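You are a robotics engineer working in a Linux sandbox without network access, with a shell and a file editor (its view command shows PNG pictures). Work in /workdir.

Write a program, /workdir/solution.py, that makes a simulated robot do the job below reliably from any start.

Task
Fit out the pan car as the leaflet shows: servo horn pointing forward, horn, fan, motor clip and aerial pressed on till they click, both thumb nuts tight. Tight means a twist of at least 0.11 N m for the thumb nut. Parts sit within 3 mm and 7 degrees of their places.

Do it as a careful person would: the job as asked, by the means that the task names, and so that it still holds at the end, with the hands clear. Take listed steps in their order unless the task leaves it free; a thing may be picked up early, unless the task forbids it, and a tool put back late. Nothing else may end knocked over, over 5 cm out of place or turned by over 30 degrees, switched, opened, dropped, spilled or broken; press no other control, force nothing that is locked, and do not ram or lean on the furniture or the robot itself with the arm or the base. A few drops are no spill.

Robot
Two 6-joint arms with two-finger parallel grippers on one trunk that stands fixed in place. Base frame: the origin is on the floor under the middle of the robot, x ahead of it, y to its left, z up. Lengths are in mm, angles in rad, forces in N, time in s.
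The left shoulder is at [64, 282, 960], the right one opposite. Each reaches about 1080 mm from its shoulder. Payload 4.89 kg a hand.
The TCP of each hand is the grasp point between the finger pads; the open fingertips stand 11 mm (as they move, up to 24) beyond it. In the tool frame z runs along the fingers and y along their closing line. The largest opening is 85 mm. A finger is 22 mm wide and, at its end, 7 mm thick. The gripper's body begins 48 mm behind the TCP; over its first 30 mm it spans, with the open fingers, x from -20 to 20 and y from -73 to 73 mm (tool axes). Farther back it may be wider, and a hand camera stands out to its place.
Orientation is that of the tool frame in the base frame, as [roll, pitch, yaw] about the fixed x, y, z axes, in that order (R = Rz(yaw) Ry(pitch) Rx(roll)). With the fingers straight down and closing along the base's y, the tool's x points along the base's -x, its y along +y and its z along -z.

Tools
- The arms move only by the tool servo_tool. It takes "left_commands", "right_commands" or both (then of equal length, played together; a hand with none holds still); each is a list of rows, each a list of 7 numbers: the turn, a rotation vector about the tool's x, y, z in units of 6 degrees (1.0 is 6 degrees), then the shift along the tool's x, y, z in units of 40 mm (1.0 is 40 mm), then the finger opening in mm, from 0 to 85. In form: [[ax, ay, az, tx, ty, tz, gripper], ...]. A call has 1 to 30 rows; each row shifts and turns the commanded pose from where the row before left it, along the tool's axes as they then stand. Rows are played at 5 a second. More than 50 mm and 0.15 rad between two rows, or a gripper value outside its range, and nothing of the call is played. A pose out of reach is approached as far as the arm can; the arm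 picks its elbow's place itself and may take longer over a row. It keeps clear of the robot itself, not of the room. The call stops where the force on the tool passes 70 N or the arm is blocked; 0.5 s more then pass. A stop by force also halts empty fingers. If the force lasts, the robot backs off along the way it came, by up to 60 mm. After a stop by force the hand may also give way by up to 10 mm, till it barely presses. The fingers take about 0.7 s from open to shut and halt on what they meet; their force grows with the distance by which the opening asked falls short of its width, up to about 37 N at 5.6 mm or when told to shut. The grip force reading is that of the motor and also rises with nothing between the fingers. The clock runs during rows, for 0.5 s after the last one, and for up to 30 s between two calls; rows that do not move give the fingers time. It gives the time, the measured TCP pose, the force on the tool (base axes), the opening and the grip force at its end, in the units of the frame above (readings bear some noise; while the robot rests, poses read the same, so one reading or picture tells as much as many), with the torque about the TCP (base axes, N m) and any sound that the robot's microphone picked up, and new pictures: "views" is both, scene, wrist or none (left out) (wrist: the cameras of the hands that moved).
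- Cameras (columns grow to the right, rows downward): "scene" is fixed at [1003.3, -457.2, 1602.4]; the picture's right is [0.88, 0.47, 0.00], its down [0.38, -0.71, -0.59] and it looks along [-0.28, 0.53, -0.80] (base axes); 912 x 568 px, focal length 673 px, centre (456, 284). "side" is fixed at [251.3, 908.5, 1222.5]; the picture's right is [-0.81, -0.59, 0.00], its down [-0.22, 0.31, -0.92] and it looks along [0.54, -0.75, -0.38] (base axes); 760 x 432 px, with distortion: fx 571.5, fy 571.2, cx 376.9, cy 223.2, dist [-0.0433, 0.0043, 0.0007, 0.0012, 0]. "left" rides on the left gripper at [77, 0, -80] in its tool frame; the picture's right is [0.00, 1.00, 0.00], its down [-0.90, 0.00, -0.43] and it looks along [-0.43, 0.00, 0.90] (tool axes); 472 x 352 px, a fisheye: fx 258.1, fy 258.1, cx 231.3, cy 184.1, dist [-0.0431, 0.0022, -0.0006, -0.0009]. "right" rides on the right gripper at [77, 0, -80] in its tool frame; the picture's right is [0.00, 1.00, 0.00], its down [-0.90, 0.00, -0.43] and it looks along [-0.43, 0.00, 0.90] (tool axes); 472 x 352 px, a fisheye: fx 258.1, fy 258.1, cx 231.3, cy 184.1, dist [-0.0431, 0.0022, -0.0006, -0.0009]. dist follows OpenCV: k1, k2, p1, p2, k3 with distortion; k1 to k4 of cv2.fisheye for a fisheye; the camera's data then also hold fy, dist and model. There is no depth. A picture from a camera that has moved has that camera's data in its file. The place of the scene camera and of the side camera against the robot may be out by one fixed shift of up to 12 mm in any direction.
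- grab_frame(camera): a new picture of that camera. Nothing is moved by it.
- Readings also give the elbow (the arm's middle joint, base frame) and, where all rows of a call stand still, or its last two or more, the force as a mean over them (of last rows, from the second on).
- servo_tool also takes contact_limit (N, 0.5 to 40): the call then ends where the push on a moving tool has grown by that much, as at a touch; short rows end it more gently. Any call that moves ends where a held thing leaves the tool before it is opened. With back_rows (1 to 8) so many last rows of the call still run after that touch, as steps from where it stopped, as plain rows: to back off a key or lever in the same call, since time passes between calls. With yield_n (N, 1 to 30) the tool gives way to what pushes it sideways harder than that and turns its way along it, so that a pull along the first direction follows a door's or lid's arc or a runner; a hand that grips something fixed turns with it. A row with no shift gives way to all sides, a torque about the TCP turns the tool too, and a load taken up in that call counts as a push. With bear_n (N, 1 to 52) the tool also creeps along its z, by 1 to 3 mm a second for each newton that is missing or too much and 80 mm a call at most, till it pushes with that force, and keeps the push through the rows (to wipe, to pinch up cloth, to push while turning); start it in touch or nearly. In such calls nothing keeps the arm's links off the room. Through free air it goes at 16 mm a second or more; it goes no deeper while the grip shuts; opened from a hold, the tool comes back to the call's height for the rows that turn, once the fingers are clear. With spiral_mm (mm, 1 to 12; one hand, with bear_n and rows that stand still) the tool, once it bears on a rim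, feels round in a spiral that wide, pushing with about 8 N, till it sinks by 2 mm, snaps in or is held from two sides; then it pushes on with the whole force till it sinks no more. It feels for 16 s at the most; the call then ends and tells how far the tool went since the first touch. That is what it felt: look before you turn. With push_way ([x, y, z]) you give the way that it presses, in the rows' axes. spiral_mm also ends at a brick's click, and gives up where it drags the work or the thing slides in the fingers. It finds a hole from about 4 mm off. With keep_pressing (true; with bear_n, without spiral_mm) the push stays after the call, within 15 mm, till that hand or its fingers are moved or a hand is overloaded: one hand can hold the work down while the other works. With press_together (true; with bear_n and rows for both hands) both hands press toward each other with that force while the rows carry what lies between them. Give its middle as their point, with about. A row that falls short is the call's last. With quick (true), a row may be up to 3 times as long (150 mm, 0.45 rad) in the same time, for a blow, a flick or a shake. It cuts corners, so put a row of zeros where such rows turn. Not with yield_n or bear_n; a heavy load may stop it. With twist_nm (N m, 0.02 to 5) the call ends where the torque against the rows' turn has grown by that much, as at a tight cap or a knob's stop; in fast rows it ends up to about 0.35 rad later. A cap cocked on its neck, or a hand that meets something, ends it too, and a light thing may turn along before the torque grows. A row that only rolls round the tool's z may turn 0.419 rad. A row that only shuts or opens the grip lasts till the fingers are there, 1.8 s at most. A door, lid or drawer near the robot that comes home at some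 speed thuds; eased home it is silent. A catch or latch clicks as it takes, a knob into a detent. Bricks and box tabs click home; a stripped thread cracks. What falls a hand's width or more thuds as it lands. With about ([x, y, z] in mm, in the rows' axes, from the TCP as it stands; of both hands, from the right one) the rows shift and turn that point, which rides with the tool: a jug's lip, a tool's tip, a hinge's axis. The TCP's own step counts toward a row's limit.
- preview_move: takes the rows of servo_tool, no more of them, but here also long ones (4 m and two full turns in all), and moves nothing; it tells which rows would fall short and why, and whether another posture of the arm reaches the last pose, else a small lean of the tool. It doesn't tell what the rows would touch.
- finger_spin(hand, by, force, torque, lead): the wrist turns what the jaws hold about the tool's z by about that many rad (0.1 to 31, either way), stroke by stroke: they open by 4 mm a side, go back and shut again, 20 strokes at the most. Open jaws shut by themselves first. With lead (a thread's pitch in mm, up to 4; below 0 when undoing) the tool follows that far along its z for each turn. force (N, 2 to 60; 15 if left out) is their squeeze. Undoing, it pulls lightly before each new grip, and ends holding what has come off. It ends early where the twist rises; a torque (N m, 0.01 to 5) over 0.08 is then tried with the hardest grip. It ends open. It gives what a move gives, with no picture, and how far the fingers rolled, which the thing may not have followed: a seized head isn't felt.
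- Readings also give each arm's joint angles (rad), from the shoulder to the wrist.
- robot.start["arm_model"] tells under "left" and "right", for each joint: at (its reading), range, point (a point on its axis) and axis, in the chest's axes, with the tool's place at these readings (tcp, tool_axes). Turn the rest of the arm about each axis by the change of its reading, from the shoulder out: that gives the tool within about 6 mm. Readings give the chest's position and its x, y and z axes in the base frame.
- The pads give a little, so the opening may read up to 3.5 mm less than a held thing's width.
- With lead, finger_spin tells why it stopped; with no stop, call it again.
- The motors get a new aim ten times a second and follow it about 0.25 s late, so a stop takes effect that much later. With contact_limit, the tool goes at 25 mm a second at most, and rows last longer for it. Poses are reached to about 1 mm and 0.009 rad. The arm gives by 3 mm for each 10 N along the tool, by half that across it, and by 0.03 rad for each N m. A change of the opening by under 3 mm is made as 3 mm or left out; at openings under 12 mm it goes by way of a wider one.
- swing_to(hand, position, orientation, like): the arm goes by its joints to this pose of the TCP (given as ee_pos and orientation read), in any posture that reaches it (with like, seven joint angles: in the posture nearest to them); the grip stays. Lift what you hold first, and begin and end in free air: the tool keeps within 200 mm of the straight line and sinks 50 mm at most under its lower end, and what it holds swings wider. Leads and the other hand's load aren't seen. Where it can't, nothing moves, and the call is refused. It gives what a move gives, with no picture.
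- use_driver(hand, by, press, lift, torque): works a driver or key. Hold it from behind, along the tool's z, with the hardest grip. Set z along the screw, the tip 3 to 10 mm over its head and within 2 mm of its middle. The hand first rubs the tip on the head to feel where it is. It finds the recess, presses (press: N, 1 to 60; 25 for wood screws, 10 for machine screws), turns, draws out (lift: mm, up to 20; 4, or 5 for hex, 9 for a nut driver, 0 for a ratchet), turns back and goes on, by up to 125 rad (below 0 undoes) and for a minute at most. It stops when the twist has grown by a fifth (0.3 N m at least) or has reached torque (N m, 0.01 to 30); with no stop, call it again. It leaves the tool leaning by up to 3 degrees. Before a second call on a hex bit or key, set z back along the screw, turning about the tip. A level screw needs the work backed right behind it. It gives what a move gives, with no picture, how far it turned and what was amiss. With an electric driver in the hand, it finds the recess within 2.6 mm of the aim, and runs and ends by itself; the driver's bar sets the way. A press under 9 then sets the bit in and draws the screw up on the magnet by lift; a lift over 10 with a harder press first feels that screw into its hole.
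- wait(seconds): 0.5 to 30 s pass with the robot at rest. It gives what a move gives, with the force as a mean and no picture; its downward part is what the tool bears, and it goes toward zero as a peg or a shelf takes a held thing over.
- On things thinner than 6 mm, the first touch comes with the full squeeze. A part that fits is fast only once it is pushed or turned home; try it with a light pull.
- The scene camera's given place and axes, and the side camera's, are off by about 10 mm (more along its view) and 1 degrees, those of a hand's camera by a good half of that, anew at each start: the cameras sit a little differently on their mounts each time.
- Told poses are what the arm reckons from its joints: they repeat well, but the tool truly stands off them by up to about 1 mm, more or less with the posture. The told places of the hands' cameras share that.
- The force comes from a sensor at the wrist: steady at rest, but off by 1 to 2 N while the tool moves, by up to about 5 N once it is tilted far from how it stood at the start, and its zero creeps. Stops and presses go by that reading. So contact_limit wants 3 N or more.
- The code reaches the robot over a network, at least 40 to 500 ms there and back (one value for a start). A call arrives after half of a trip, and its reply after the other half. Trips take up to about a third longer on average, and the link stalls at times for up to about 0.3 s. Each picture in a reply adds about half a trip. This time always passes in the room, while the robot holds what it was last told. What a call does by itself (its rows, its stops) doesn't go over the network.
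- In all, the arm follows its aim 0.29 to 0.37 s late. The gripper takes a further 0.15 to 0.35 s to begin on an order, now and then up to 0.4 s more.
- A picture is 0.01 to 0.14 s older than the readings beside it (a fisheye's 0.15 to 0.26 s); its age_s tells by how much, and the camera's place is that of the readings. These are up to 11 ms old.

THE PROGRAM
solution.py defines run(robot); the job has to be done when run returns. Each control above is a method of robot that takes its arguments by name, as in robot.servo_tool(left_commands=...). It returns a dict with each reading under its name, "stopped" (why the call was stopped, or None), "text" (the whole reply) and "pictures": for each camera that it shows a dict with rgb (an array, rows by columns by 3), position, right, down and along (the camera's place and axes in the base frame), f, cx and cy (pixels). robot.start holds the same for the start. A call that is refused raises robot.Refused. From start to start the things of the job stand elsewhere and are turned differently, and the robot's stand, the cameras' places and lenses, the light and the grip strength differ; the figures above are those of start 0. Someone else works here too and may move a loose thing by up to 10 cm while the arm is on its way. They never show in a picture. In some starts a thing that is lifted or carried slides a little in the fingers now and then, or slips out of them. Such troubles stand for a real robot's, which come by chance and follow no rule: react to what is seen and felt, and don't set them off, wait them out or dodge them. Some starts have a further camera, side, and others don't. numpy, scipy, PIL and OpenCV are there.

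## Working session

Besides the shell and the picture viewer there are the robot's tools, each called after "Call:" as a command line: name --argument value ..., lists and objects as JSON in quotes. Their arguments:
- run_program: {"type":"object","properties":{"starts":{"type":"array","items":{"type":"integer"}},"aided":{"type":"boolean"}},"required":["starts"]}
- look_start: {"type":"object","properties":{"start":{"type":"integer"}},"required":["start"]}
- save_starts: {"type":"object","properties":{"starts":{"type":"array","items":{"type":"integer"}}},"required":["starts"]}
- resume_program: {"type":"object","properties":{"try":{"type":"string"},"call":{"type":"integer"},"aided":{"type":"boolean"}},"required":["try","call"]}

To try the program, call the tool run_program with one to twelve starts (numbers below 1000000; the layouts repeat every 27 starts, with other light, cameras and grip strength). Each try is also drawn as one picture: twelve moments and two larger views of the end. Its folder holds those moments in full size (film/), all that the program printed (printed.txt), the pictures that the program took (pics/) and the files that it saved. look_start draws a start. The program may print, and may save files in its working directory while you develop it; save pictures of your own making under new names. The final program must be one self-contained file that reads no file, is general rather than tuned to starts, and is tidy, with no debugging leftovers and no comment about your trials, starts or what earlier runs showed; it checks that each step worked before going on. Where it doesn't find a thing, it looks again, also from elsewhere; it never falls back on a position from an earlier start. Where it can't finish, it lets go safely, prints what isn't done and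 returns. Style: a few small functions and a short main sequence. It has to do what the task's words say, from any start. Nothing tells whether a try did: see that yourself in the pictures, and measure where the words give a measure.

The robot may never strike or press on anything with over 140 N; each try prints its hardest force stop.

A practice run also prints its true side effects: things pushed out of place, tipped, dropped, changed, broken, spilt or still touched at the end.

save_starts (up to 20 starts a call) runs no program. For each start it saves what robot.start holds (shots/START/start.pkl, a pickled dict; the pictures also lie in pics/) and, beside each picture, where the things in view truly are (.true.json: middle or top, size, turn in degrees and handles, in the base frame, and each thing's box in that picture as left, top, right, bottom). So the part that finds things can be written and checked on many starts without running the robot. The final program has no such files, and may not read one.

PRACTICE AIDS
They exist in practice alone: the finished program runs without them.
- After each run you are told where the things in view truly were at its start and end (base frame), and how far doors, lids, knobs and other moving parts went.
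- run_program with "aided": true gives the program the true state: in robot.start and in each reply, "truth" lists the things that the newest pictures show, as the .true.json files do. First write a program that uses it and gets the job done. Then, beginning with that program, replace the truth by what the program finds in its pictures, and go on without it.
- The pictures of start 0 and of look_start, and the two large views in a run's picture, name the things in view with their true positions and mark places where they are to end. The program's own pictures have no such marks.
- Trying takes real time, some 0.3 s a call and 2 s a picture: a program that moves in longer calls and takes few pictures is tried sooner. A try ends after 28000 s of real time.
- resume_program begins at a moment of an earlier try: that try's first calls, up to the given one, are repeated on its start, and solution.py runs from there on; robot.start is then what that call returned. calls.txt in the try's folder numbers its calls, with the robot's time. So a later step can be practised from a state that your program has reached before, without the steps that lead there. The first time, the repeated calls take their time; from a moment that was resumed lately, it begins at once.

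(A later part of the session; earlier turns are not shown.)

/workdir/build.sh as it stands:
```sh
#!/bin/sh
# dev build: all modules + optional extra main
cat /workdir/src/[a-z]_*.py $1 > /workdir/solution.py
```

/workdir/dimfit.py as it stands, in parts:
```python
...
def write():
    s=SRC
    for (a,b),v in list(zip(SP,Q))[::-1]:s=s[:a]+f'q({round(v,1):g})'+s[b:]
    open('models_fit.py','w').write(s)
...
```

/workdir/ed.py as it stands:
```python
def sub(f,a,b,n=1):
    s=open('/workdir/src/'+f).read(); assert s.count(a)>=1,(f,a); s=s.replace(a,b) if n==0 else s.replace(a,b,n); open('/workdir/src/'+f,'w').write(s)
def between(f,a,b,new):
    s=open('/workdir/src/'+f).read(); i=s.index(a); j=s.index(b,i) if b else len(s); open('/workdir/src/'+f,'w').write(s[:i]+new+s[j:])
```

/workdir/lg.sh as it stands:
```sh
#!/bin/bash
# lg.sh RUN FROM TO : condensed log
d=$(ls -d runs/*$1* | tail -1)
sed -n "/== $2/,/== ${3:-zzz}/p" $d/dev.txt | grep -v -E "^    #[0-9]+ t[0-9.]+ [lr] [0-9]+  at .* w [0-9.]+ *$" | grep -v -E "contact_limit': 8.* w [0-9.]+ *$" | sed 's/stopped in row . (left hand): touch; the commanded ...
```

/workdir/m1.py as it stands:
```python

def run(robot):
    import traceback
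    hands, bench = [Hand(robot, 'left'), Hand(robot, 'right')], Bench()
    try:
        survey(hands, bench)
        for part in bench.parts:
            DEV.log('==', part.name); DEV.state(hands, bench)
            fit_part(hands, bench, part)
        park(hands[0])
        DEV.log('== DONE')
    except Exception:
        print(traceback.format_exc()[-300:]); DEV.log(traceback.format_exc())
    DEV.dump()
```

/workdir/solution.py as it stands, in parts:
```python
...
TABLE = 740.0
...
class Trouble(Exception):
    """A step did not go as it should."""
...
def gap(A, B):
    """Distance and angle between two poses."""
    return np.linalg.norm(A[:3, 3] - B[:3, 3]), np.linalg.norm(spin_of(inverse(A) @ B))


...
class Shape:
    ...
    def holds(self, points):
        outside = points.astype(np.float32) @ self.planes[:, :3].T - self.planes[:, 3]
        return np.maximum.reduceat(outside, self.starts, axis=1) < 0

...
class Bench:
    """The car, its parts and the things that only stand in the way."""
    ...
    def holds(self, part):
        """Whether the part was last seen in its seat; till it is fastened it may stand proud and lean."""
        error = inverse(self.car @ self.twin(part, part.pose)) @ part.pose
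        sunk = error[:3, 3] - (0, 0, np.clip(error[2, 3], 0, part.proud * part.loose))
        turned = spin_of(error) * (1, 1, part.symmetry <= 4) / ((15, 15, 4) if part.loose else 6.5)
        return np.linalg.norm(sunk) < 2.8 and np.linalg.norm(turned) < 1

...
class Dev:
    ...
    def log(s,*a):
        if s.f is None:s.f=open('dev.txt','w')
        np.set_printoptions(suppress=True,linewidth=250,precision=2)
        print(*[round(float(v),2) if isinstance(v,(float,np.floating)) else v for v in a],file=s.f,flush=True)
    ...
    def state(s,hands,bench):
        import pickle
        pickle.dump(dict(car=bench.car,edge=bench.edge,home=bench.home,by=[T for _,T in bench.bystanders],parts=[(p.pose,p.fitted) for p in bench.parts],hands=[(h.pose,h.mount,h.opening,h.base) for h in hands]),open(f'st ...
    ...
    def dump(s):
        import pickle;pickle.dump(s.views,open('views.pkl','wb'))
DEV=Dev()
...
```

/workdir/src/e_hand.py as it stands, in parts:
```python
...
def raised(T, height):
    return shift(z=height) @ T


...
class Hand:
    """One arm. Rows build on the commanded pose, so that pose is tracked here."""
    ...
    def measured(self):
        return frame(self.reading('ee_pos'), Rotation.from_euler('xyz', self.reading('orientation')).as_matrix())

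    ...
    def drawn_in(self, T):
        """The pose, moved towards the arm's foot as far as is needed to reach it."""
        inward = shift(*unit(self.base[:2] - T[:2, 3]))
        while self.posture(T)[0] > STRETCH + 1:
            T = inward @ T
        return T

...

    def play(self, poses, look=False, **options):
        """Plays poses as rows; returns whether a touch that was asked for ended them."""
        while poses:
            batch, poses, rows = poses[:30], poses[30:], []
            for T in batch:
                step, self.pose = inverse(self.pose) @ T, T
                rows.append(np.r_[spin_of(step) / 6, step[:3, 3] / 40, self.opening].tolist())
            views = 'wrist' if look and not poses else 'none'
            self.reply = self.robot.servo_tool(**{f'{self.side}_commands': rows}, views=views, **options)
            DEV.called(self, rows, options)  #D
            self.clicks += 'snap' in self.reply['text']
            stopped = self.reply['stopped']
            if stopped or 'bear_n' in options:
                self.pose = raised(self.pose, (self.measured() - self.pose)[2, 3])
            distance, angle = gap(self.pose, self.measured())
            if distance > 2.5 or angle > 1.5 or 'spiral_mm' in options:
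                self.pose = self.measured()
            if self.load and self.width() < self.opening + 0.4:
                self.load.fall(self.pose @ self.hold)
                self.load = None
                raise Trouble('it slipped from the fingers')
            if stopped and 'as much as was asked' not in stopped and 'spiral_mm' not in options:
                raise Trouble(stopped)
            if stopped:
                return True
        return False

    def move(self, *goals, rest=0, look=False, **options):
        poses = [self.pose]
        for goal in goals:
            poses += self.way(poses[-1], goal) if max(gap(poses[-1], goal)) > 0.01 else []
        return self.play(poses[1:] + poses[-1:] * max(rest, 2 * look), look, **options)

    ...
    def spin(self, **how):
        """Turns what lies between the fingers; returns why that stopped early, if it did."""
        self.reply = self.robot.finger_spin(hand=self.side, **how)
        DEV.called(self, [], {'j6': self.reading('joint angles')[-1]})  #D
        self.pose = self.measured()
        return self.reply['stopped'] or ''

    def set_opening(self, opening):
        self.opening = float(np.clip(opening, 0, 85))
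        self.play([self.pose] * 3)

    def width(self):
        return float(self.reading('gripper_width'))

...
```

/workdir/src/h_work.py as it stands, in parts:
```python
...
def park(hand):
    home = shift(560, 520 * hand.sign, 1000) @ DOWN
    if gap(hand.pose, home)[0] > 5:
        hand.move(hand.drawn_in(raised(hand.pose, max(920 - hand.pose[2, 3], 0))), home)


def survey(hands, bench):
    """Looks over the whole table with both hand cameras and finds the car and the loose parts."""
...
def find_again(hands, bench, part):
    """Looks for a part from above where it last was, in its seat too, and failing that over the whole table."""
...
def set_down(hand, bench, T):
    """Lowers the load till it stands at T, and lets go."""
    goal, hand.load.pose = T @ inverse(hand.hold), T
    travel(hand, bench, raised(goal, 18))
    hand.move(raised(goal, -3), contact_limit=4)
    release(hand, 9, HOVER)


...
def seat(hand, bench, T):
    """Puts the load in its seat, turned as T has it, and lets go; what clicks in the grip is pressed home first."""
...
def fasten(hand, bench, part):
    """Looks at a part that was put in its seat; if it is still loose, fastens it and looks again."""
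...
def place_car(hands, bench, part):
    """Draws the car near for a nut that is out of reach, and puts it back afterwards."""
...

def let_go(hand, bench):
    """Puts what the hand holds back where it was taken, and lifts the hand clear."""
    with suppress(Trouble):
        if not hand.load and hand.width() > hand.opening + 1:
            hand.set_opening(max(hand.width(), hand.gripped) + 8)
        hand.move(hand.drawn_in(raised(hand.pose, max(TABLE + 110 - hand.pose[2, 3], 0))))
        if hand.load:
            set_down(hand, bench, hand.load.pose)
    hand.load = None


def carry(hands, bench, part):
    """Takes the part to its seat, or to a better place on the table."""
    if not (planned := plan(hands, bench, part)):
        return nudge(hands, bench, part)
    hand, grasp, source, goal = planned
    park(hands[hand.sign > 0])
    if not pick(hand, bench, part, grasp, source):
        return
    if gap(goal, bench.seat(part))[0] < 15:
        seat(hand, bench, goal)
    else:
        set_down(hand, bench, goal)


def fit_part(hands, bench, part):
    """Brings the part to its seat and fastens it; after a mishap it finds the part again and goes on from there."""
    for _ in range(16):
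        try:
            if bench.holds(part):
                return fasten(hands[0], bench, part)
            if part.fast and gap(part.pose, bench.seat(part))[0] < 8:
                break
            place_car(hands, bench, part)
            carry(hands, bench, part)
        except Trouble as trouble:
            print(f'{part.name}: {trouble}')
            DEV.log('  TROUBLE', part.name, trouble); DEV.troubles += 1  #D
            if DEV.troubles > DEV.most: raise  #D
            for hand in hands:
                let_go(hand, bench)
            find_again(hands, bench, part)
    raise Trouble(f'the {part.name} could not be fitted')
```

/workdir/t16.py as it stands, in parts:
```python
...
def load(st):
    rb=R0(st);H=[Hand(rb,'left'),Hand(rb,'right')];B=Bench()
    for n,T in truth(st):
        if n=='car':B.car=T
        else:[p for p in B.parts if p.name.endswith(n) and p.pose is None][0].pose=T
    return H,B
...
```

View /workdir/runs/026_start11/film.png

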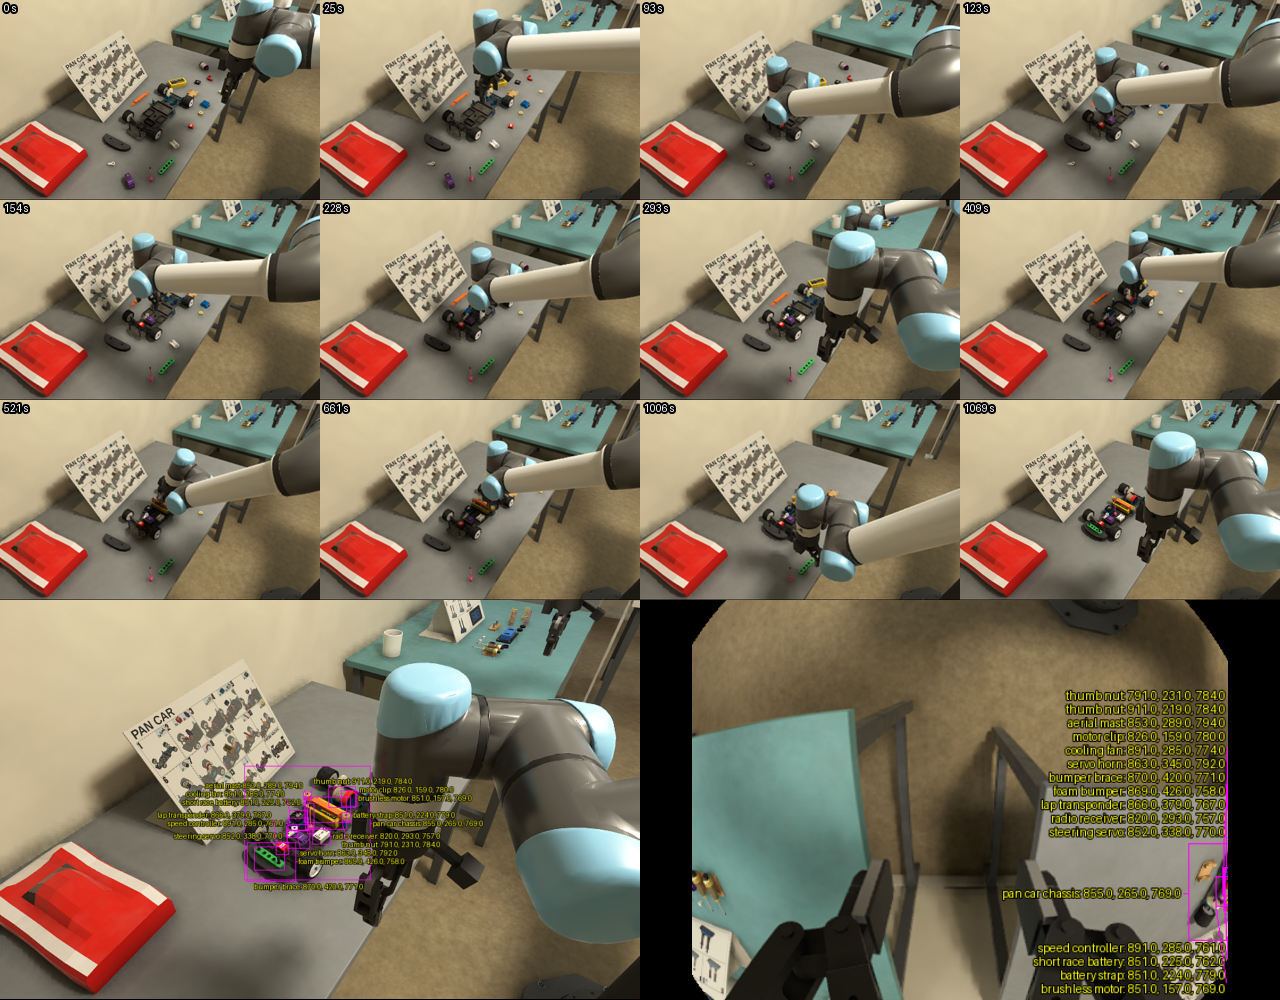

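```bash
cd /workdir; grep -h TROUBLE runs/0{16,17,18,19,20,21,22,26}_*/dev.txt | sed 's/  */ /g' | cut -c1-110 | sort | uniq -c | sort -rn | head -40; cat m2.py; cat ed.py
```

```text
     27  TROUBLE horn no grasp reaches it
     20  TROUBLE right thumb nut no grasp reaches it
     10  TROUBLE left thumb nut no grasp reaches it
      9  TROUBLE foam bumper the fingers did not shut on it
      8  TROUBLE horn the fingers met something
      7  TROUBLE foam bumper stopped in row 3 (left hand): the held thing left the tool; the commanded pose is now the
      6  TROUBLE motor clip no grasp reaches it
      4  TROUBLE horn it is not where it was
      4  TROUBLE foam bumper stopped in row 2 (left hand): the held thing left the tool; the commanded pose is now the
      3  TROUBLE right thumb nut it does not get tight
      3  TROUBLE left thumb nut it is not where it was
      2  TROUBLE strap the fingers did not shut on it
      2  TROUBLE servo it has slid in the fingers
      2  TROUBLE right thumb nut there is no room to bring the car within reach
      2  TROUBLE left thumb nut it does not get tight
      2  TROUBLE horn it does not click
      2  TROUBLE foam bumper it is not where it was
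      1  TROUBLE strap stopped in row 3 (right hand): the held thing left the tool; the commanded pose is now the meas
      1  TROUBLE right thumb nut stopped in row 2 (right hand): the held thing left the tool; the commanded pose is no
      1  TROUBLE receiver it is not where it was
      1  TROUBLE motor it slipped from the fingers
      1  TROUBLE motor clip it does not click
      1  TROUBLE left thumb nut stopped in row 3 (left hand): the held thing left the tool; the commanded pose is now 
      1  TROUBLE left thumb nut it slipped from the fingers
      1  TROUBLE horn the fingers did not shut on it
      1  TROUBLE horn stopped in row 5 (left hand): the force on the tool passed its limit at 102 N (the readings are 
      1  TROUBLE horn stopped in row 2 (left hand): the force on the tool passed its limit at 70 N (the readings are f
      1  TROUBLE horn stopped in row 1 (left hand): the force on the tool passed its limit at 70 N (the readings are f
      1  TROUBLE horn it does not show in its seat
      1  TROUBLE foam bumper the car is not where it was
      1  TROUBLE foam bumper it slipped from the fingers
      1  TROUBLE foam bumper it does not go in
      1  TROUBLE battery stopped in row 1 (left hand): the held thing left the tool; the commanded pose is now the mea
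      1  TROUBLE aerial it slipped from the fingers

def run(robot):
    import traceback, pickle, types
    fake = types.SimpleNamespace(start=pickle.load(open('/workdir/shots/0/start.pkl', 'rb')))
    hands, bench = [Hand(fake, 'left'), Hand(fake, 'right')], Bench()
    f, last = open('/workdir/resume.txt').read().split()
    DEV.restore(hands, bench, '/workdir/' + f); DEV.calls = int(f[-7:-4])
    for h in hands:
        h.robot, h.reply = robot, robot.start
    try:
        for part in bench.parts[:int(last)]:
            if not part.fitted:
                DEV.log('==', part.name); DEV.state(hands, bench)
                fit_part(hands, bench, part)
        park(hands[0])
    except Exception:
        print(traceback.format_exc()[-300:]); DEV.log(traceback.format_exc())
    DEV.dump()
def sub(f,a,b,n=1):
    s=open('/workdir/src/'+f).read(); assert s.count(a)>=1,(f,a); s=s.replace(a,b) if n==0 else s.replace(a,b,n); open('/workdir/src/'+f,'w').write(s)
def between(f,a,b,new):
    s=open('/workdir/src/'+f).read(); i=s.index(a); j=s.index(b,i) if b else len(s); open('/workdir/src/'+f,'w').write(s[:i]+new+s[j:])
```

```bash
cd /workdir; cat > e27.py <<'EOF'
from ed import *
between('h_work.py','def fit_part(hands, bench, part):',None,'''def fit_part(hands, bench, part):
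    """Brings the part to its seat and fastens it; after a mishap it finds the part again and goes on from there."""
    lost = False
    for _ in range(16):
        try:
            if lost:
                let_go(hands, bench)
                find_again(hands, bench, part)
                lost = False
            if bench.holds(part):
                return fasten(hands[0], bench, part)
            if part.fast and gap(part.pose, bench.seat(part))[0] < 8:
                break
            place_car(hands, bench, part)
            carry(hands, bench, part)
        except Trouble as trouble:
            print(f'{part.name}: {trouble}')
            DEV.log('  TROUBLE', part.name, trouble); DEV.troubles += 1  #D
            if DEV.troubles > DEV.most: raise  #D
            lost = True
    raise Trouble(f'the {part.name} could not be fitted')
''')
between('h_work.py','def let_go(hand, bench):','def carry(','''def let_go(hands, bench):
    """Puts what the hands hold back where it was taken, and lifts them clear."""
    for hand in hands:
        with suppress(Trouble):
            if not hand.load and hand.width() > hand.opening + 1:
                hand.set_opening(max(hand.width(), hand.gripped) + 8)
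            hand.move(hand.drawn_in(raised(hand.pose, max(TABLE + 110 - hand.pose[2, 3], 0))))
            if hand.load:
                set_down(hand, bench, hand.load.pose)
        hand.load = None


''')
sub('e_hand.py','''            self.reply = self.robot.servo_tool(**{f'{self.side}_commands': rows}, views=views, **options)
''','''            self.call(self.robot.servo_tool, **{f'{self.side}_commands': rows}, views=views, **options)
''')
sub('e_hand.py','''        self.reply = self.robot.finger_spin(hand=self.side, **how)
''','''        self.call(self.robot.finger_spin, hand=self.side, **how)
''')
sub('e_hand.py','''    def play(self, poses''','''    def call(self, control, **arguments):
        try:
            self.reply = control(**arguments)
        except self.robot.Refused as refusal:
            self.pose = self.measured()
            raise Trouble(refusal) from refusal

    def play(self, poses''')
open('/workdir/src/i_main.py','w').write('''

def run(robot):
    hands, bench = [Hand(robot, 'left'), Hand(robot, 'right')], Bench()
    try:
        survey(hands, bench)
        for part in bench.parts:
            DEV.log('==', part.name); DEV.state(hands, bench)  #D
            fit_part(hands, bench, part)
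    except Trouble as trouble:
        print(f'Giving up: {trouble}.')
    finally:
        DEV.log('== END'); DEV.dump()  #D
        let_go(hands, bench)
        for hand in hands:
            with suppress(Trouble):
                park(hand)
    missing = [part.name for part in bench.parts if not part.fitted]
    print(f'Not done: {", ".join(missing)}.' if missing else 'The car is fitted out.')
''')
EOF
python3 e27.py; echo > m1.py; ./build.sh m1.py; python3 -c "import ast;ast.parse(open('solution.py').read())"
```

```text
(no output)
```

Call:
run_program --starts '[16,24,25,26,27,29,30,31]' --aided true

```text
start 16: the program ran to its end; ended at 1350 s after 368 calls; force stops 0; side effects: none; picture: runs/027_start16/film.png
truly, at the start (base frame, mm): pan car chassis middle [890.0, 245.0, 769.0], turned -85.0 degrees; steering servo middle [680.0, 393.0, 761.0], turned 106.0 degrees; radio receiver middle [686.0, 249.0, 748.0], turned -33.0 degrees; speed controller middle [715.0, 179.0, 752.0], turned -62.0 degrees; lap transponder middle [654.0, 176.0, 747.0], turned 57.0 degrees; short race battery middle [786.0, -204.0, 752.0], turned -125.0 degrees; battery strap middle [926.0, -83.0, 745.0], turned -116.0 degrees; foam bumper middle [854.0, 647.0, 749.0], turned 83.0 degrees; bumper brace middle [671.0, 464.0, 744.0], turned 53.0 degrees; brushless motor middle [996.0, 9.0, 758.0], turned -58.0 degrees; servo horn middle [655.0, 330.0, 745.0], turned 37.0 degrees; cooling fan middle [800.0, -121.0, 745.0], turned 154.0 degrees; motor clip middle [683.0, 81.0, 747.0], turned -119.0 degrees; aerial mast middle [906.0, 557.0, 782.0], turned -55.0 degrees; thumb nut middle [674.0, -72.0, 746.0], turned -9.0 degrees; thumb nut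 middle [704.0, -22.0, 746.0], turned -92.0 degrees
truly, at the end (base frame, mm): pan car chassis middle [876.0, 251.0, 769.0], turned -86.0 degrees; steering servo middle [862.0, 322.0, 770.0], turned -86.0 degrees; radio receiver middle [837.0, 272.0, 757.0], turned -86.0 degrees; speed controller middle [909.0, 276.0, 761.0], turned -86.0 degrees; lap transponder middle [869.0, 365.0, 767.0], turned 93.0 degrees; short race battery middle [878.0, 210.0, 761.0], turned -86.0 degrees; battery strap middle [879.0, 211.0, 779.0], turned -86.0 degrees; foam bumper middle [865.0, 412.0, 758.0], turned -87.0 degrees; bumper brace middle [866.0, 406.0, 771.0], turned 94.0 degrees; brushless motor middle [889.0, 143.0, 769.0], turned -86.0 degrees; servo horn middle [871.0, 331.0, 792.0], turned -85.0 degrees; cooling fan middle [909.0, 276.0, 774.0], turned -176.0 degrees; motor clip middle [864.0, 141.0, 780.0], turned -86.0 degrees; aerial mast middle [870.0, 274.0, 794.0], turned -66.0 degrees; thumb nut middle [819.0, 207.0, 784.0], turned 23.0 degrees; thumb nut middle [938.0, 214.0, 784.0], turned -88.0 degrees
servo: it slipped from the fingers
speed controller: it slipped from the fingers
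The car is fitted out.

start 24: the program ran to its end; ended at 1139 s after 360 calls; force stops 0; side effects: none; picture: runs/027_start24/film.png
truly, at the start (base frame, mm): pan car chassis middle [845.0, 216.0, 769.0], turned -90.0 degrees; steering servo middle [935.0, 525.0, 761.0], turned 71.0 degrees; radio receiver middle [764.0, 600.0, 748.0], turned -177.0 degrees; speed controller middle [701.0, 65.0, 752.0], turned -126.0 degrees; lap transponder middle [651.0, 404.0, 747.0], turned -111.0 degrees; short race battery middle [913.0, -33.0, 752.0], turned 62.0 degrees; battery strap middle [825.0, -155.0, 745.0], turned 90.0 degrees; foam bumper middle [1123.0, 413.0, 749.0], turned -78.0 degrees; bumper brace middle [745.0, 436.0, 744.0], turned -98.0 degrees; brushless motor middle [814.0, -237.0, 758.0], turned -62.0 degrees; servo horn middle [707.0, 364.0, 745.0], turned -124.0 degrees; cooling fan middle [722.0, -104.0, 745.0], turned 75.0 degrees; motor clip middle [690.0, 250.0, 747.0], turned 133.0 degrees; aerial mast middle [797.0, 540.0, 782.0], turned -73.0 degrees; thumb nut middle [974.0, 155.0, 746.0], turned 69.0 degrees; thumb nut middle [700.0, 165.0, 746.0], turned -26.0 degrees
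truly, at the end (base frame, mm): pan car chassis middle [844.0, 213.0, 769.0], turned -90.0 degrees; steering servo middle [833.0, 284.0, 770.0], turned -90.0 degrees; radio receiver middle [806.0, 236.0, 757.0], turned 90.0 degrees; speed controller middle [877.0, 236.0, 761.0], turned 90.0 degrees; lap transponder middle [843.0, 327.0, 767.0], turned -90.0 degrees; short race battery middle [843.0, 173.0, 762.0], turned 90.0 degrees; battery strap middle [844.0, 172.0, 779.0], turned 90.0 degrees; foam bumper middle [842.0, 375.0, 758.0], turned -89.0 degrees; bumper brace middle [842.0, 369.0, 771.0], turned -90.0 degrees; brushless motor middle [850.0, 105.0, 769.0], turned -90.0 degrees; servo horn middle [843.0, 293.0, 792.0], turned -89.0 degrees; cooling fan middle [877.0, 236.0, 774.0], turned 90.0 degrees; motor clip middle [826.0, 104.0, 780.0], turned -90.0 degrees; aerial mast middle [839.0, 237.0, 794.0], turned -82.0 degrees; thumb nut middle [784.0, 172.0, 784.0], turned 53.0 degrees; thumb nut middle [904.0, 173.0, 784.0], turned -30.0 degrees
foam bumper: it slipped from the fingers
The car is fitted out.

start 25: the program ran to its end; ended at 1127 s after 365 calls; force stops 0; side effects: none; picture: runs/027_start25/film.png
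truly, at the start (base frame, mm): pan car chassis middle [862.0, 207.0, 769.0], turned -90.0 degrees; steering servo middle [897.0, 598.0, 761.0], turned 143.0 degrees; radio receiver middle [655.0, 190.0, 748.0], turned -154.0 degrees; speed controller middle [679.0, 393.0, 752.0], turned 178.0 degrees; lap transponder middle [690.0, 469.0, 747.0], turned -114.0 degrees; short race battery middle [934.0, -12.0, 752.0], turned -88.0 degrees; battery strap middle [931.0, -149.0, 745.0], turned 69.0 degrees; foam bumper middle [916.0, 443.0, 749.0], turned -76.0 degrees; bumper brace middle [867.0, 520.0, 744.0], turned -93.0 degrees; brushless motor middle [712.0, -67.0, 758.0], turned -90.0 degrees; servo horn middle [717.0, 348.0, 745.0], turned -166.0 degrees; cooling fan middle [713.0, 25.0, 745.0], turned 156.0 degrees; motor clip middle [914.0, -78.0, 747.0], turned 94.0 degrees; aerial mast middle [782.0, 545.0, 782.0], turned -97.0 degrees; thumb nut middle [766.0, -255.0, 746.0], turned 116.0 degrees; thumb nut middle [1010.0, 142.0, 746.0], turned -35.0 degrees
truly, at the end (base frame, mm): pan car chassis middle [862.0, 203.0, 769.0], turned -90.0 degrees; steering servo middle [853.0, 274.0, 770.0], turned -90.0 degrees; radio receiver middle [824.0, 227.0, 757.0], turned -90.0 degrees; speed controller middle [897.0, 226.0, 761.0], turned 90.0 degrees; lap transponder middle [863.0, 317.0, 767.0], turned -90.0 degrees; short race battery middle [863.0, 162.0, 762.0], turned 90.0 degrees; battery strap middle [862.0, 162.0, 779.0], turned 90.0 degrees; foam bumper middle [863.0, 364.0, 758.0], turned -91.0 degrees; bumper brace middle [863.0, 358.0, 771.0], turned -90.0 degrees; brushless motor middle [868.0, 94.0, 769.0], turned -90.0 degrees; servo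 horn middle [863.0, 283.0, 792.0], turned -90.0 degrees; cooling fan middle [897.0, 226.0, 774.0], turned -180.0 degrees; motor clip middle [844.0, 94.0, 780.0], turned 90.0 degrees; aerial mast middle [858.0, 226.0, 794.0], turned -111.0 degrees; thumb nut middle [922.0, 162.0, 784.0], turned 150.0 degrees; thumb nut middle [802.0, 162.0, 784.0], turned -37.0 degrees
The car is fitted out.

start 26: the program ran to its end; ended at 1079 s after 334 calls; force stops 0; side effects: none; picture: runs/027_start26/film.png
truly, at the start (base frame, mm): pan car chassis middle [875.0, 224.0, 769.0], turned 90.0 degrees; steering servo middle [661.0, 408.0, 761.0], turned 161.0 degrees; radio receiver middle [667.0, 286.0, 748.0], turned -72.0 degrees; speed controller middle [694.0, 30.0, 752.0], turned 39.0 degrees; lap transponder middle [728.0, 369.0, 747.0], turned -18.0 degrees; short race battery middle [947.0, -11.0, 752.0], turned -104.0 degrees; battery strap middle [910.0, -143.0, 745.0], turned 93.0 degrees; foam bumper middle [878.0, 489.0, 749.0], turned -63.0 degrees; bumper brace middle [712.0, 597.0, 744.0], turned -23.0 degrees; brushless motor middle [694.0, -142.0, 758.0], turned 139.0 degrees; servo horn middle [872.0, 629.0, 745.0], turned 137.0 degrees; cooling fan middle [689.0, -63.0, 745.0], turned -68.0 degrees; motor clip middle [691.0, 103.0, 747.0], turned 34.0 degrees; aerial mast middle [651.0, 505.0, 782.0], turned -77.0 degrees; thumb nut middle [790.0, -249.0, 746.0], turned -20.0 degrees; thumb nut middle [698.0, 193.0, 746.0], turned -62.0 degrees
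truly, at the end (base frame, mm): pan car chassis middle [875.0, 225.0, 769.0], turned 90.0 degrees; steering servo middle [885.0, 153.0, 770.0], turned 89.0 degrees; radio receiver middle [913.0, 201.0, 757.0], turned -90.0 degrees; speed controller middle [841.0, 201.0, 761.0], turned 90.0 degrees; lap transponder middle [875.0, 111.0, 767.0], turned -91.0 degrees; short race battery middle [876.0, 265.0, 762.0], turned -90.0 degrees; battery strap middle [876.0, 266.0, 779.0], turned 90.0 degrees; foam bumper middle [875.0, 64.0, 758.0], turned 90.0 degrees; bumper brace middle [876.0, 69.0, 771.0], turned -90.0 degrees; brushless motor middle [869.0, 334.0, 769.0], turned 90.0 degrees; servo horn middle [875.0, 145.0, 792.0], turned 90.0 degrees; cooling fan middle [841.0, 201.0, 774.0], turned 1.0 degrees; motor clip middle [893.0, 334.0, 780.0], turned 90.0 degrees; aerial mast middle [879.0, 202.0, 794.0], turned -97.0 degrees; thumb nut middle [815.0, 265.0, 784.0], turned 20.0 degrees; thumb nut middle [935.0, 266.0, 784.0], turned -67.0 degrees
foam bumper: it is not where it was
The car is fitted out.

start 27: the program ran to its end; ended at 1332 s after 407 calls; force stops 0; side effects: none; picture: runs/027_start27/film.png
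truly, at the start (base frame, mm): pan car chassis middle [845.0, 216.0, 769.0], turned -90.0 degrees; steering servo middle [689.0, 465.0, 761.0], turned 0.0 degrees; radio receiver middle [666.0, 105.0, 748.0], turned 16.0 degrees; speed controller middle [670.0, 22.0, 752.0], turned 169.0 degrees; lap transponder middle [977.0, 362.0, 747.0], turned -42.0 degrees; short race battery middle [892.0, -10.0, 752.0], turned -89.0 degrees; battery strap middle [865.0, -122.0, 745.0], turned 172.0 degrees; foam bumper middle [950.0, 497.0, 749.0], turned -77.0 degrees; bumper brace middle [824.0, 545.0, 744.0], turned 153.0 degrees; brushless motor middle [742.0, -211.0, 758.0], turned -38.0 degrees; servo horn middle [986.0, 206.0, 745.0], turned -107.0 degrees; cooling fan middle [805.0, -136.0, 745.0], turned -153.0 degrees; motor clip middle [631.0, 219.0, 747.0], turned 76.0 degrees; aerial mast middle [704.0, 525.0, 782.0], turned -120.0 degrees; thumb nut middle [933.0, -103.0, 746.0], turned -33.0 degrees; thumb nut middle [912.0, -200.0, 746.0], turned -70.0 degrees
truly, at the end (base frame, mm): pan car chassis middle [845.0, 213.0, 769.0], turned -90.0 degrees; steering servo middle [835.0, 284.0, 770.0], turned -90.0 degrees; radio receiver middle [808.0, 237.0, 757.0], turned 90.0 degrees; speed controller middle [880.0, 236.0, 761.0], turned -90.0 degrees; lap transponder middle [846.0, 328.0, 767.0], turned -91.0 degrees; short race battery middle [845.0, 172.0, 762.0], turned -90.0 degrees; battery strap middle [845.0, 171.0, 779.0], turned 90.0 degrees; foam bumper middle [846.0, 374.0, 758.0], turned -90.0 degrees; bumper brace middle [845.0, 368.0, 771.0], turned 90.0 degrees; brushless motor middle [852.0, 104.0, 769.0], turned -90.0 degrees; servo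 horn middle [845.0, 293.0, 792.0], turned -90.0 degrees; cooling fan middle [880.0, 236.0, 774.0], turned -90.0 degrees; motor clip middle [827.0, 104.0, 780.0], turned 90.0 degrees; aerial mast middle [841.0, 236.0, 794.0], turned -136.0 degrees; thumb nut middle [905.0, 172.0, 784.0], turned -7.0 degrees; thumb nut middle [785.0, 172.0, 784.0], turned -32.0 degrees
horn: nothing bears it
horn: it does not show in its seat
motor: stopped in row 4 (right hand): the held thing left the tool; the commanded pose is now the measured one
strap: it slipped from the fingers
The car is fitted out.

start 29: the program ran to its end; ended at 1315 s after 394 calls; force stops 0; side effects: none; picture: runs/027_start29/film.png
truly, at the start (base frame, mm): pan car chassis middle [845.0, 266.0, 769.0], turned -90.0 degrees; steering servo middle [685.0, 489.0, 761.0], turned 28.0 degrees; radio receiver middle [706.0, 375.0, 748.0], turned 81.0 degrees; speed controller middle [688.0, 555.0, 752.0], turned -19.0 degrees; lap transponder middle [648.0, 345.0, 747.0], turned -52.0 degrees; short race battery middle [927.0, 15.0, 752.0], turned -15.0 degrees; battery strap middle [635.0, 87.0, 745.0], turned 176.0 degrees; foam bumper middle [970.0, 518.0, 749.0], turned 82.0 degrees; bumper brace middle [855.0, 591.0, 744.0], turned -95.0 degrees; brushless motor middle [687.0, 67.0, 758.0], turned -175.0 degrees; servo horn middle [772.0, 520.0, 745.0], turned 149.0 degrees; cooling fan middle [689.0, 294.0, 745.0], turned -62.0 degrees; motor clip middle [782.0, -122.0, 747.0], turned 150.0 degrees; aerial mast middle [762.0, 568.0, 782.0], turned -56.0 degrees; thumb nut middle [994.0, -52.0, 746.0], turned -67.0 degrees; thumb nut middle [858.0, -118.0, 746.0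], turned -106.0 degrees
truly, at the end (base frame, mm): pan car chassis middle [852.0, 263.0, 769.0], turned -86.0 degrees; steering servo middle [838.0, 334.0, 770.0], turned -86.0 degrees; radio receiver middle [813.0, 284.0, 757.0], turned 94.0 degrees; speed controller middle [885.0, 289.0, 761.0], turned -86.0 degrees; lap transponder middle [845.0, 377.0, 767.0], turned -86.0 degrees; short race battery middle [855.0, 222.0, 762.0], turned -87.0 degrees; battery strap middle [854.0, 222.0, 779.0], turned -86.0 degrees; foam bumper middle [843.0, 424.0, 758.0], turned -87.0 degrees; bumper brace middle [843.0, 418.0, 771.0], turned -86.0 degrees; brushless motor middle [864.0, 155.0, 769.0], turned -87.0 degrees; servo horn middle [847.0, 343.0, 792.0], turned -85.0 degrees; cooling fan middle [885.0, 289.0, 774.0], turned -86.0 degrees; motor clip middle [840.0, 153.0, 780.0], turned 95.0 degrees; aerial mast middle [847.0, 286.0, 794.0], turned -81.0 degrees; thumb nut middle [795.0, 219.0, 784.0], turned -35.0 degrees; thumb nut middle [914.0, 226.0, 784.0], turned -87.0 degrees
foam bumper: it does not go in
foam bumper: it does not go in
foam bumper: it does not go in
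The car is fitted out.

start 30: the program ran to its end; ended at 1250 s after 374 calls; force stops 0; side effects: none; picture: runs/027_start30/film.png
truly, at the start (base frame, mm): pan car chassis middle [858.0, 155.0, 769.0], turned -93.0 degrees; steering servo middle [697.0, 10.0, 761.0], turned 65.0 degrees; radio receiver middle [671.0, 365.0, 748.0], turned 179.0 degrees; speed controller middle [702.0, 294.0, 752.0], turned 74.0 degrees; lap transponder middle [829.0, 485.0, 747.0], turned -123.0 degrees; short race battery middle [829.0, -226.0, 752.0], turned 134.0 degrees; battery strap middle [927.0, -164.0, 745.0], turned 8.0 degrees; foam bumper middle [862.0, 399.0, 749.0], turned -91.0 degrees; bumper brace middle [792.0, 557.0, 744.0], turned 82.0 degrees; brushless motor middle [697.0, -192.0, 758.0], turned 18.0 degrees; servo horn middle [736.0, 515.0, 745.0], turned 0.0 degrees; cooling fan middle [681.0, -115.0, 745.0], turned -163.0 degrees; motor clip middle [867.0, -64.0, 747.0], turned 27.0 degrees; aerial mast middle [701.0, 417.0, 782.0], turned -61.0 degrees; thumb nut middle [708.0, -40.0, 746.0], turned -1.0 degrees; thumb nut middle [993.0, -22.0, 746.0], turned 41.0 degrees
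truly, at the end (base frame, mm): pan car chassis middle [858.0, 154.0, 769.0], turned -93.0 degrees; steering servo middle [851.0, 226.0, 770.0], turned -93.0 degrees; radio receiver middle [821.0, 180.0, 757.0], turned 87.0 degrees; speed controller middle [894.0, 176.0, 761.0], turned 87.0 degrees; lap transponder middle [864.0, 268.0, 767.0], turned -93.0 degrees; short race battery middle [856.0, 114.0, 762.0], turned 87.0 degrees; battery strap middle [857.0, 114.0, 779.0], turned -93.0 degrees; foam bumper middle [866.0, 315.0, 758.0], turned -93.0 degrees; bumper brace middle [866.0, 310.0, 771.0], turned 87.0 degrees; brushless motor middle [859.0, 46.0, 769.0], turned -93.0 degrees; servo horn middle [862.0, 234.0, 792.0], turned -91.0 degrees; cooling fan middle [894.0, 176.0, 774.0], turned -92.0 degrees; motor clip middle [834.0, 47.0, 780.0], turned 87.0 degrees; aerial mast middle [855.0, 178.0, 794.0], turned -80.0 degrees; thumb nut middle [796.0, 117.0, 784.0], turned 24.0 degrees; thumb nut middle [916.0, 111.0, 784.0], turned -31.0 degrees
right thumb nut: it is not where it was
right thumb nut: it slipped from the fingers
right thumb nut: it is not where it was
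The car is fitted out.

start 31: the program ran to its end; ended at 1154 s after 328 calls; force stops 0; side effects: none; picture: runs/027_start31/film.png
truly, at the start (base frame, mm): pan car chassis middle [844.0, 173.0, 769.0], turned -90.0 degrees; steering servo middle [737.0, 396.0, 761.0], turned -20.0 degrees; radio receiver middle [661.0, 328.0, 748.0], turned -72.0 degrees; speed controller middle [666.0, 191.0, 752.0], turned -89.0 degrees; lap transponder middle [765.0, -143.0, 747.0], turned -59.0 degrees; short race battery middle [891.0, -75.0, 752.0], turned 77.0 degrees; battery strap middle [984.0, -188.0, 745.0], turned 6.0 degrees; foam bumper middle [821.0, 592.0, 749.0], turned -93.0 degrees; bumper brace middle [926.0, 421.0, 744.0], turned 161.0 degrees; brushless motor middle [731.0, -254.0, 758.0], turned 20.0 degrees; servo horn middle [662.0, 251.0, 745.0], turned -27.0 degrees; cooling fan middle [714.0, -32.0, 745.0], turned 88.0 degrees; motor clip middle [643.0, -102.0, 747.0], turned -105.0 degrees; aerial mast middle [836.0, 484.0, 782.0], turned -62.0 degrees; thumb nut middle [708.0, -133.0, 746.0], turned -5.0 degrees; thumb nut middle [807.0, -179.0, 746.0], turned -36.0 degrees
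truly, at the end (base frame, mm): pan car chassis middle [843.0, 172.0, 769.0], turned -89.0 degrees; steering servo middle [832.0, 244.0, 770.0], turned -89.0 degrees; radio receiver middle [805.0, 195.0, 757.0], turned -89.0 degrees; speed controller middle [877.0, 196.0, 761.0], turned -89.0 degrees; lap transponder middle [841.0, 286.0, 767.0], turned -89.0 degrees; short race battery middle [844.0, 132.0, 762.0], turned 91.0 degrees; battery strap middle [844.0, 132.0, 779.0], turned 92.0 degrees; foam bumper middle [839.0, 334.0, 758.0], turned -89.0 degrees; bumper brace middle [840.0, 328.0, 771.0], turned 92.0 degrees; brushless motor middle [852.0, 64.0, 769.0], turned -89.0 degrees; servo horn middle [842.0, 253.0, 792.0], turned -89.0 degrees; cooling fan middle [877.0, 196.0, 774.0], turned 91.0 degrees; motor clip middle [827.0, 63.0, 780.0], turned 91.0 degrees; aerial mast middle [838.0, 196.0, 794.0], turned -89.0 degrees; thumb nut middle [904.0, 133.0, 784.0], turned 23.0 degrees; thumb nut middle [784.0, 131.0, 784.0], turned -8.0 degrees
The car is fitted out.
```

```bash
cd /workdir; cp -r src bak/src_027; ls runs/027_start27 | grep -v -E "^o[0-9]|state"; W=260 ./lg.sh 027_start27 horn "speed"; echo; W=260 ./lg.sh 027_start29 foam brace
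```

```text
calls.txt
dev.txt
film
film.png
pics
printed.txt
solution.py
views.pkl
== horn
 plan horn 6.78 left tilts 20.0 20.04 grasp [-8.03 0. 28.06] to [845.25 288.89 787.25]
 find horn [0.57 0.57] [1. 1.] [984.28 198.38 740. -0. -0. 72.02]
 seen 0.57 [-0.01 -0.86 0. -0. -0. -1.56] truth off (tool) [ 0.7 0.5 -0.7]
 hold 0.19 [ 0.62 0.07 -0.22] [-0.03 -0. -0.08] truth off (tool) [ 0.6 3.3 -0.6]
 wide 0.24 [ 1.53 -0. -0.01] [-0.01 14.06 -0.03]
 hold 0.16 [ 5.1 -0.01 14.02] [0. 0.04 0.01] truth off (tool) [ -4.7 3.3 -14.3]
 car 0.35 [-1.6 -0.27 0.57 0.06 0.04 0.17]
 #52 t161.1 l 2 {'contact_limit': 5} at [844.9 280.1 821.6] err [-0.5 -0.1 -0.1] F [-1. -1.4 -0.3] w 13.4 
 TROUBLE horn nothing bears it
 #55 t166.7 l 2 {'contact_limit': 4} at [979.6 192.7 780.1] err [-0.2 -0.1 0.1] F [-0.4 -1. -0.6] w 13.4 
 find horn [0.56 0.56 0.35] [1. 1. 1.] [984.48 195.83 740. 0. -0. 69.57]
 plan horn 6.63 left tilts 20.0 20.01 grasp [-1.37 0. 27.3 ] to [845.36 287.32 787.78]
 find horn [0.58 0.58 0.26] [1. 1. 1.] [984.88 196. 740. -0. -0. 74.28]
 seen 0.58 [ 0.3 -0.31 0. -0. -0. 4.71] truth off (tool) [ 0.7 0.8 -0.7]
 plan horn 7.56 left tilts 30.0 30.0 grasp [ 5.04 0. 26.74] to [678.5 284. 740. ]
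 find horn [0.57 0.47 0.45 0.43 0.57] [1. 1. 1. 1. 1.] [983.93 195.22 740. 0. -0. 74.41]
 seen 0.57 [-1. 0.7 0. 0. 0. 0.14] truth off (tool) [-0.3 0.2 -0.6]
 hold 0.25 [-0.79 -0.19 -0.45] [ 0.07 0. -0.11] truth off (tool) [ 0.9 -2.6 0.1]
 #68 t204.6 l 2 {'contact_limit': 4} at [682.4 283.6 766.6] err [-0.1 -0.5 2.9] F [-0.9 -0.3 -0.6] w 13.4 STOP 
 plan horn 0.29 left tilts 0.0 0.17 grasp [-0. 0. 26.48] to [845.36 287.32 787.78]
 find horn [0.61 0.61 0.27] [1. 1. 1.] [678.34 283.79 740. 0. 0. -17.6 ]
 seen 0.61 [ -0.16 -0.21 -0. 0. 0. -17.6 ] truth off (tool) [ 0.4 -0.2 -0.4]
 plan horn 0.31 left tilts 0.0 0.17 grasp [-0. 0. 26.48] to [845.36 287.32 787.78]
 find horn [0.58 0.57 0.27] [1. 1. 1.] [678.19 283.76 740. 0. -0. -17.86]
 seen 0.58 [-0.14 -0.07 -0. 0. -0. -0.26] truth off (tool) [ 0.2 -0.2 -0.4]
 hold 0.35 [-0.16 0.07 -0. ] [-0. -0. 0.05] truth off (tool) [ 0.4 -0.3 -0.4]
 wide 0.32 [-0.56 -0.03 0.8 ] [-0. 0.33 -0.02]
 hold 0.3 [-0. -0. 0.05] [-0. 0.02 -0. ] truth off (tool) [-0.1 0.1 -0.6]
 car 0.32 [-0.21 -0.77 0.04 0.04 0.04 0.18]
 #81 t234.7 l 2 {'contact_limit': 5} at [846.5 286.8 817.6] err [ 0.4 -0.2 12.2] F [-0.2 -0.4 0.3] w 14.1 STOP 
 seated [0. 0. 3.25]
 #82 t252.4 l 8 {'bear_n': 8, 'spiral_mm': 3} at [848.7 287.6 814.9] err [ 2.6 0.6 -2.7] F [-4.4 1.9 9.6] w 14.1 the left tool went since the first touch: [2.2, 0.4, 0.4]
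 spiral [2.65 0.59 0.55]
 car 0.32 [ 1.49 0.35 -0.03 0.09 0.04 0.16]
 CHECK horn 0.59 [-1. -0.62 2.43 -2.54 3.74 14.96] 0.8 loose
 TROUBLE horn it does not show in its seat
 car 0.37 [ 0.55 0.77 -1.08 -0.04 -0.1 -0.32]
 CHECK horn 0.55 [-0.91 -0.62 2.16 -2.56 1.98 14.4 ] 0.83 loose
 find horn [0.69 0. 0.13 0.08 0.13 0. ] [1. 1. 1. 1. 1. 1.] [845.39 288.24 790.75 -6.35 -1.62 105.32]
 find horn [0.69 0. 0.13 0.08 0.13 0. ] [1. 1. 1. 1. 1. 1.] [845.34 288.26 790.92 -6.35 -1.81 105.33]
 plan horn 0.38 left tilts 5.71 0.26 grasp [ 0. -0. 26.48] to [845.06 289.13 786.74]
 find horn [0.62 0.03 0.17 0.07 0.13 0.06] [1. 1. 1. 1. 1. 1.] [845.8 289.13 790.53 -5.34 0.82 105.44]
 seen 0.62 [ 0.75 -0.65 -0.4 2.34 0.68 0.17] truth off (tool) [-1.6 0.1 1.6]
 hold 0.33 [ 0.15 0.19 -0. ] [-0.02 0.01 -0.32] truth off (tool) [-1.8 0.1 1.6]
 wide 0.38 [-1.31 -0.02 1.49] [-0.02 -1.98 0.08]
 hold 0.33 [-0.02 -0. 0.25] [-0. 0.01 0.01] truth off (tool) [-1.7 -0.2 1.2]
 car 0.37 [-0.51 -0.2 0.27 -0.05 -0.21 -0.29]
 #98 t290.8 l 2 {'contact_limit': 5} at [845.6 287.9 816.8] err [-0.1 0.1 11.8] F [-0.2 -0.3 1.5] w 14.1 STOP 
 seated [0. 0. 2.81]
 car 0.4 [ 0. -0.35 0.66 -0.06 0.12 0.19]
 CHECK horn 0.48 [-0.04 0.48 2.95 -0.23 2.69 -0.65] 0.65 loose
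 #105 t305.3 l 2 {'contact_limit': 5} at [846.5 288.3 822.1] err [ 0.8 -0.2 4.9] F [0. 0. 1.6] w 0.0 STOP 
 #106 t307.9 l 8 {'bear_n': 18} at [846.9 288.3 821.6] err [ 1.2 -0.2 -0.5] F [-1.7 -0.2 18.5] w 0.0 
 #108 t311.5 l 8 {'bear_n': 32} at [847.3 288.1 820.3] err [ 1.6 -0.4 -1.3] F [-5.4 -0.3 32.7] w 0.0 heard: snap
 car 0.39 [-0.04 0.45 0.05 0.08 0.13 0.1 ]
 CHECK horn 0.56 [-0.69 0.6 0.23 -0.33 -0.06 0.69] 0.82 
== speed controller

== foam bumper
 plan foam bumper 0.27 left tilts 0.0 0.17 grasp [ 6. 0. 24.93] to [844.31 421.87 749.09]
 find foam bumper [0.45 0.46 0.23 0.04] [1. 1. 1. 1.] [971.1 524.38 740. -0. 0. -98.15]
 seen 0.46 [-0.87 1.22 -0. -0. 0. -0.8 ] truth off (tool) [-0.2 0.5 -0.2]
 hold 0.34 [ 0.64 0.01 -0. ] [0. 0. 0.17] truth off (tool) [-0.9 -0.5 -0.2]
 wide 0.47 [0.22 0.02 0.23] [ 0.03 0.35 -0.19]
 hold 0.46 [ 0.01 -0. 0.38] [ 0. 0.06 -0.04] truth off (tool) [-0.6 1.1 -1.1]
 car 0.39 [-0.14 1.05 -0.87 0.01 -0.04 -0.57]
 #301 t1023.2 l 3 {'contact_limit': 5} at [846.3 427.4 823.2] err [ 0.6 -0.4 58.4] F [-0.5 -1.5 1.1] w 23.2 STOP 
 seated [ 0. 0. 49.43]
 #302 t1042.2 l 8 {'bear_n': 8, 'spiral_mm': 3} at [844.3 427.5 772.8] err [ -1.4 -0.3 -50.4] F [-0.4 -2.2 0.9] w 38.0 STOP the left tool went since the first touch: [-1.9, -0.3, -50.4] | stopped in row 8 (left hand): it sank and bears again, or is held from t
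 spiral [-1.54 -0.76 3.33]
 TROUBLE foam bumper it does not go in
 #306 t1053.0 l 2 {'contact_limit': 4} at [968.8 518.7 763.7] err [-0.6 0.3 1.3] F [-0.4 -1.4 1.1] w 38.0 STOP 
 find foam bumper [0.59 0.59 0.25 0.23] [1. 1. 1. 1.] [970.98 523.94 740. 0. 0. -97.46]
 plan foam bumper 0.27 left tilts 0.0 0.21 grasp [ 6. 0. 24.93] to [844.82 421.72 748.33]
 find foam bumper [0.46 0.46 0.24 0.04] [1. 1. 1. 1.] [970.85 524.32 740. 0. 0. -98.16]
 seen 0.46 [-0.35 -0.17 -0. 0. 0. -0.7 ] truth off (tool) [-0.1 -0.6 -0.2]
 hold 0.28 [ 0.36 -0.02 0. ] [0. 0. 0.77] truth off (tool) [-0.4 -0.5 -0.2]
 wide 0.48 [-0.11 -0.04 0.99] [ 0.02 -0.06 -0.71]
 hold 0.25 [-0.04 -0. 0.58] [ 0. -0.05 -0.11] truth off (tool) [-0.9 0.4 -0.2]
 car 0.39 [-0.31 -0.04 -0.09 0.05 -0. 0.43]
 #319 t1092.7 l 3 {'contact_limit': 5} at [844.4 427.7 823.9] err [ 0.4 0.3 58.9] F [-0.6 -1.6 1. ] w 23.2 STOP 
 seated [ 0. 0. 49.86]
 #320 t1103.4 l 8 {'bear_n': 8, 'spiral_mm': 3} at [843.5 426.7 773.6] err [ -0.5 -0.7 -50.3] F [-0.7 -2.1 0.7] w 38.0 STOP the left tool went since the first touch: [-1.0, -0.8, -50.3] | stopped in row 8 (left hand): it sank and bears again, or is held from t
 spiral [-0.61 -0.45 3.46]
 TROUBLE foam bumper it does not go in
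 #324 t1114.0 l 2 {'contact_limit': 4} at [969.8 518.1 764.4] err [ 0. -0.3 1.6] F [-0.2 -1.3 4.5] w 38.0 
 find foam bumper [0.58 0.58 0.21 0.23] [1. 1. 1. 1.] [969.98 523.37 740. 0. 0. -97.2 ]
 plan foam bumper 0.27 left tilts 0.0 0.24 grasp [ 6. 0. 24.93] to [843.7 421.41 748.25]
 find foam bumper [0.45 0.46 0.23] [1. 1. 1.] [970.62 524.14 740. 0. -0. -98. ]
 seen 0.46 [-0.84 0.54 0. 0. -0. -0.81] truth off (tool) [ 0.2 0.2 -0.2]
 hold 0.28 [-0.04 0.05 0. ] [0. 0. 0.7] truth off (tool) [ 0.4 0.2 -0.2]
 wide 0.44 [-0.25 0.03 1.2 ] [ 0.04 -0.34 -0.49]
 hold 0.3 [-0.06 -0. 0.67] [ 0. -0.11 -0.13] truth off (tool) [-0.1 -0.3 -0.3]
 car 0.39 [-0.48 -2.73 0.01 0.05 0.05 1.28]
 #337 t1153.0 l 3 {'contact_limit': 5} at [842.7 427.3 823.8] err [ 0.1 0.4 58.7] F [-0.4 -1.2 0.6] w 23.2 STOP 
 seated [ 0. 0. 49.72]
 #338 t1165.8 l 8 {'bear_n': 8, 'spiral_mm': 3} at [842.6 423.2 773.4] err [ -0. -3.7 -50.4] F [-0.9 -2. 0.4] w 38.0 STOP the left tool went since the first touch: [-0.4, -3.7, -50.3] | stopped in row 8 (left hand): it sank and bears again, or is held from two
 spiral [-0.25 -3.33 3.22]
 TROUBLE foam bumper it does not go in
 #342 t1176.6 l 2 {'contact_limit': 4} at [970.5 518.6 764.6] err [0.5 0.5 1.7] F [-1.2 -1.7 0.6] w 38.0 STOP 
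 find foam bumper [0.59 0.59 0.25 0.22] [1. 1. 1. 1.] [970.32 523.78 740. 0. -0. -97.43]
 plan foam bumper 0.27 left tilts 0.0 0.25 grasp [ 6. 0. 24.93] to [842.95 420.9 748.12]
 find foam bumper [0.47 0.47 0.23 0.04] [1. 1. 1. 1.] [971.5 524.09 740. 0. -0. -98.19]
 seen 0.47 [-0.46 1.12 -0. -0. 0. -0.77] truth off (tool) [-0.7 -0.7 -0.2]
 hold 0.31 [ 0.23 -0.19 0. ] [0. 0. 0.24] truth off (tool) [-0.8 0.5 -0.2]
 wide 0.48 [-0.26 0.06 0.89] [ 0.05 -0.18 -0.16]
 hold 0.46 [-0.03 -0. 0.59] [ 0. -0.07 -0.07] truth off (tool) [-0.9 0.2 0.2]
 car 0.35 [-3.69 -5.34 0.73 0.01 0.02 2.19]
 #355 t1215.6 l 3 {'contact_limit': 5} at [842.9 423.3 823.8] err [ 0.5 0.1 58.1] F [-0.8 -1.8 1. ] w 23.2 STOP 
 seated [ 0. 0. 49.14]
 #356 t1236.2 l 8 {'bear_n': 8, 'spiral_mm': 3} at [842. 423.3 773.3] err [ -0.4 0.1 -50.5] F [-0.8 -1.7 0.6] w 38.0 STOP the left tool went since the first touch: [-1.1, 0.2, -50.4] | stopped in row 8 (left hand): it sank and bears again, or is held from two 
 spiral [-0.5 0.38 2.84]
 car 0.35 [ 0.45 0.53 0.04 -0.01 -0.1 0.05]
 CHECK foam bumper 0.41 [ 0.16 -0.22 -0.24 -0.5 0.48 -0.29] 0.54 
== brace
```

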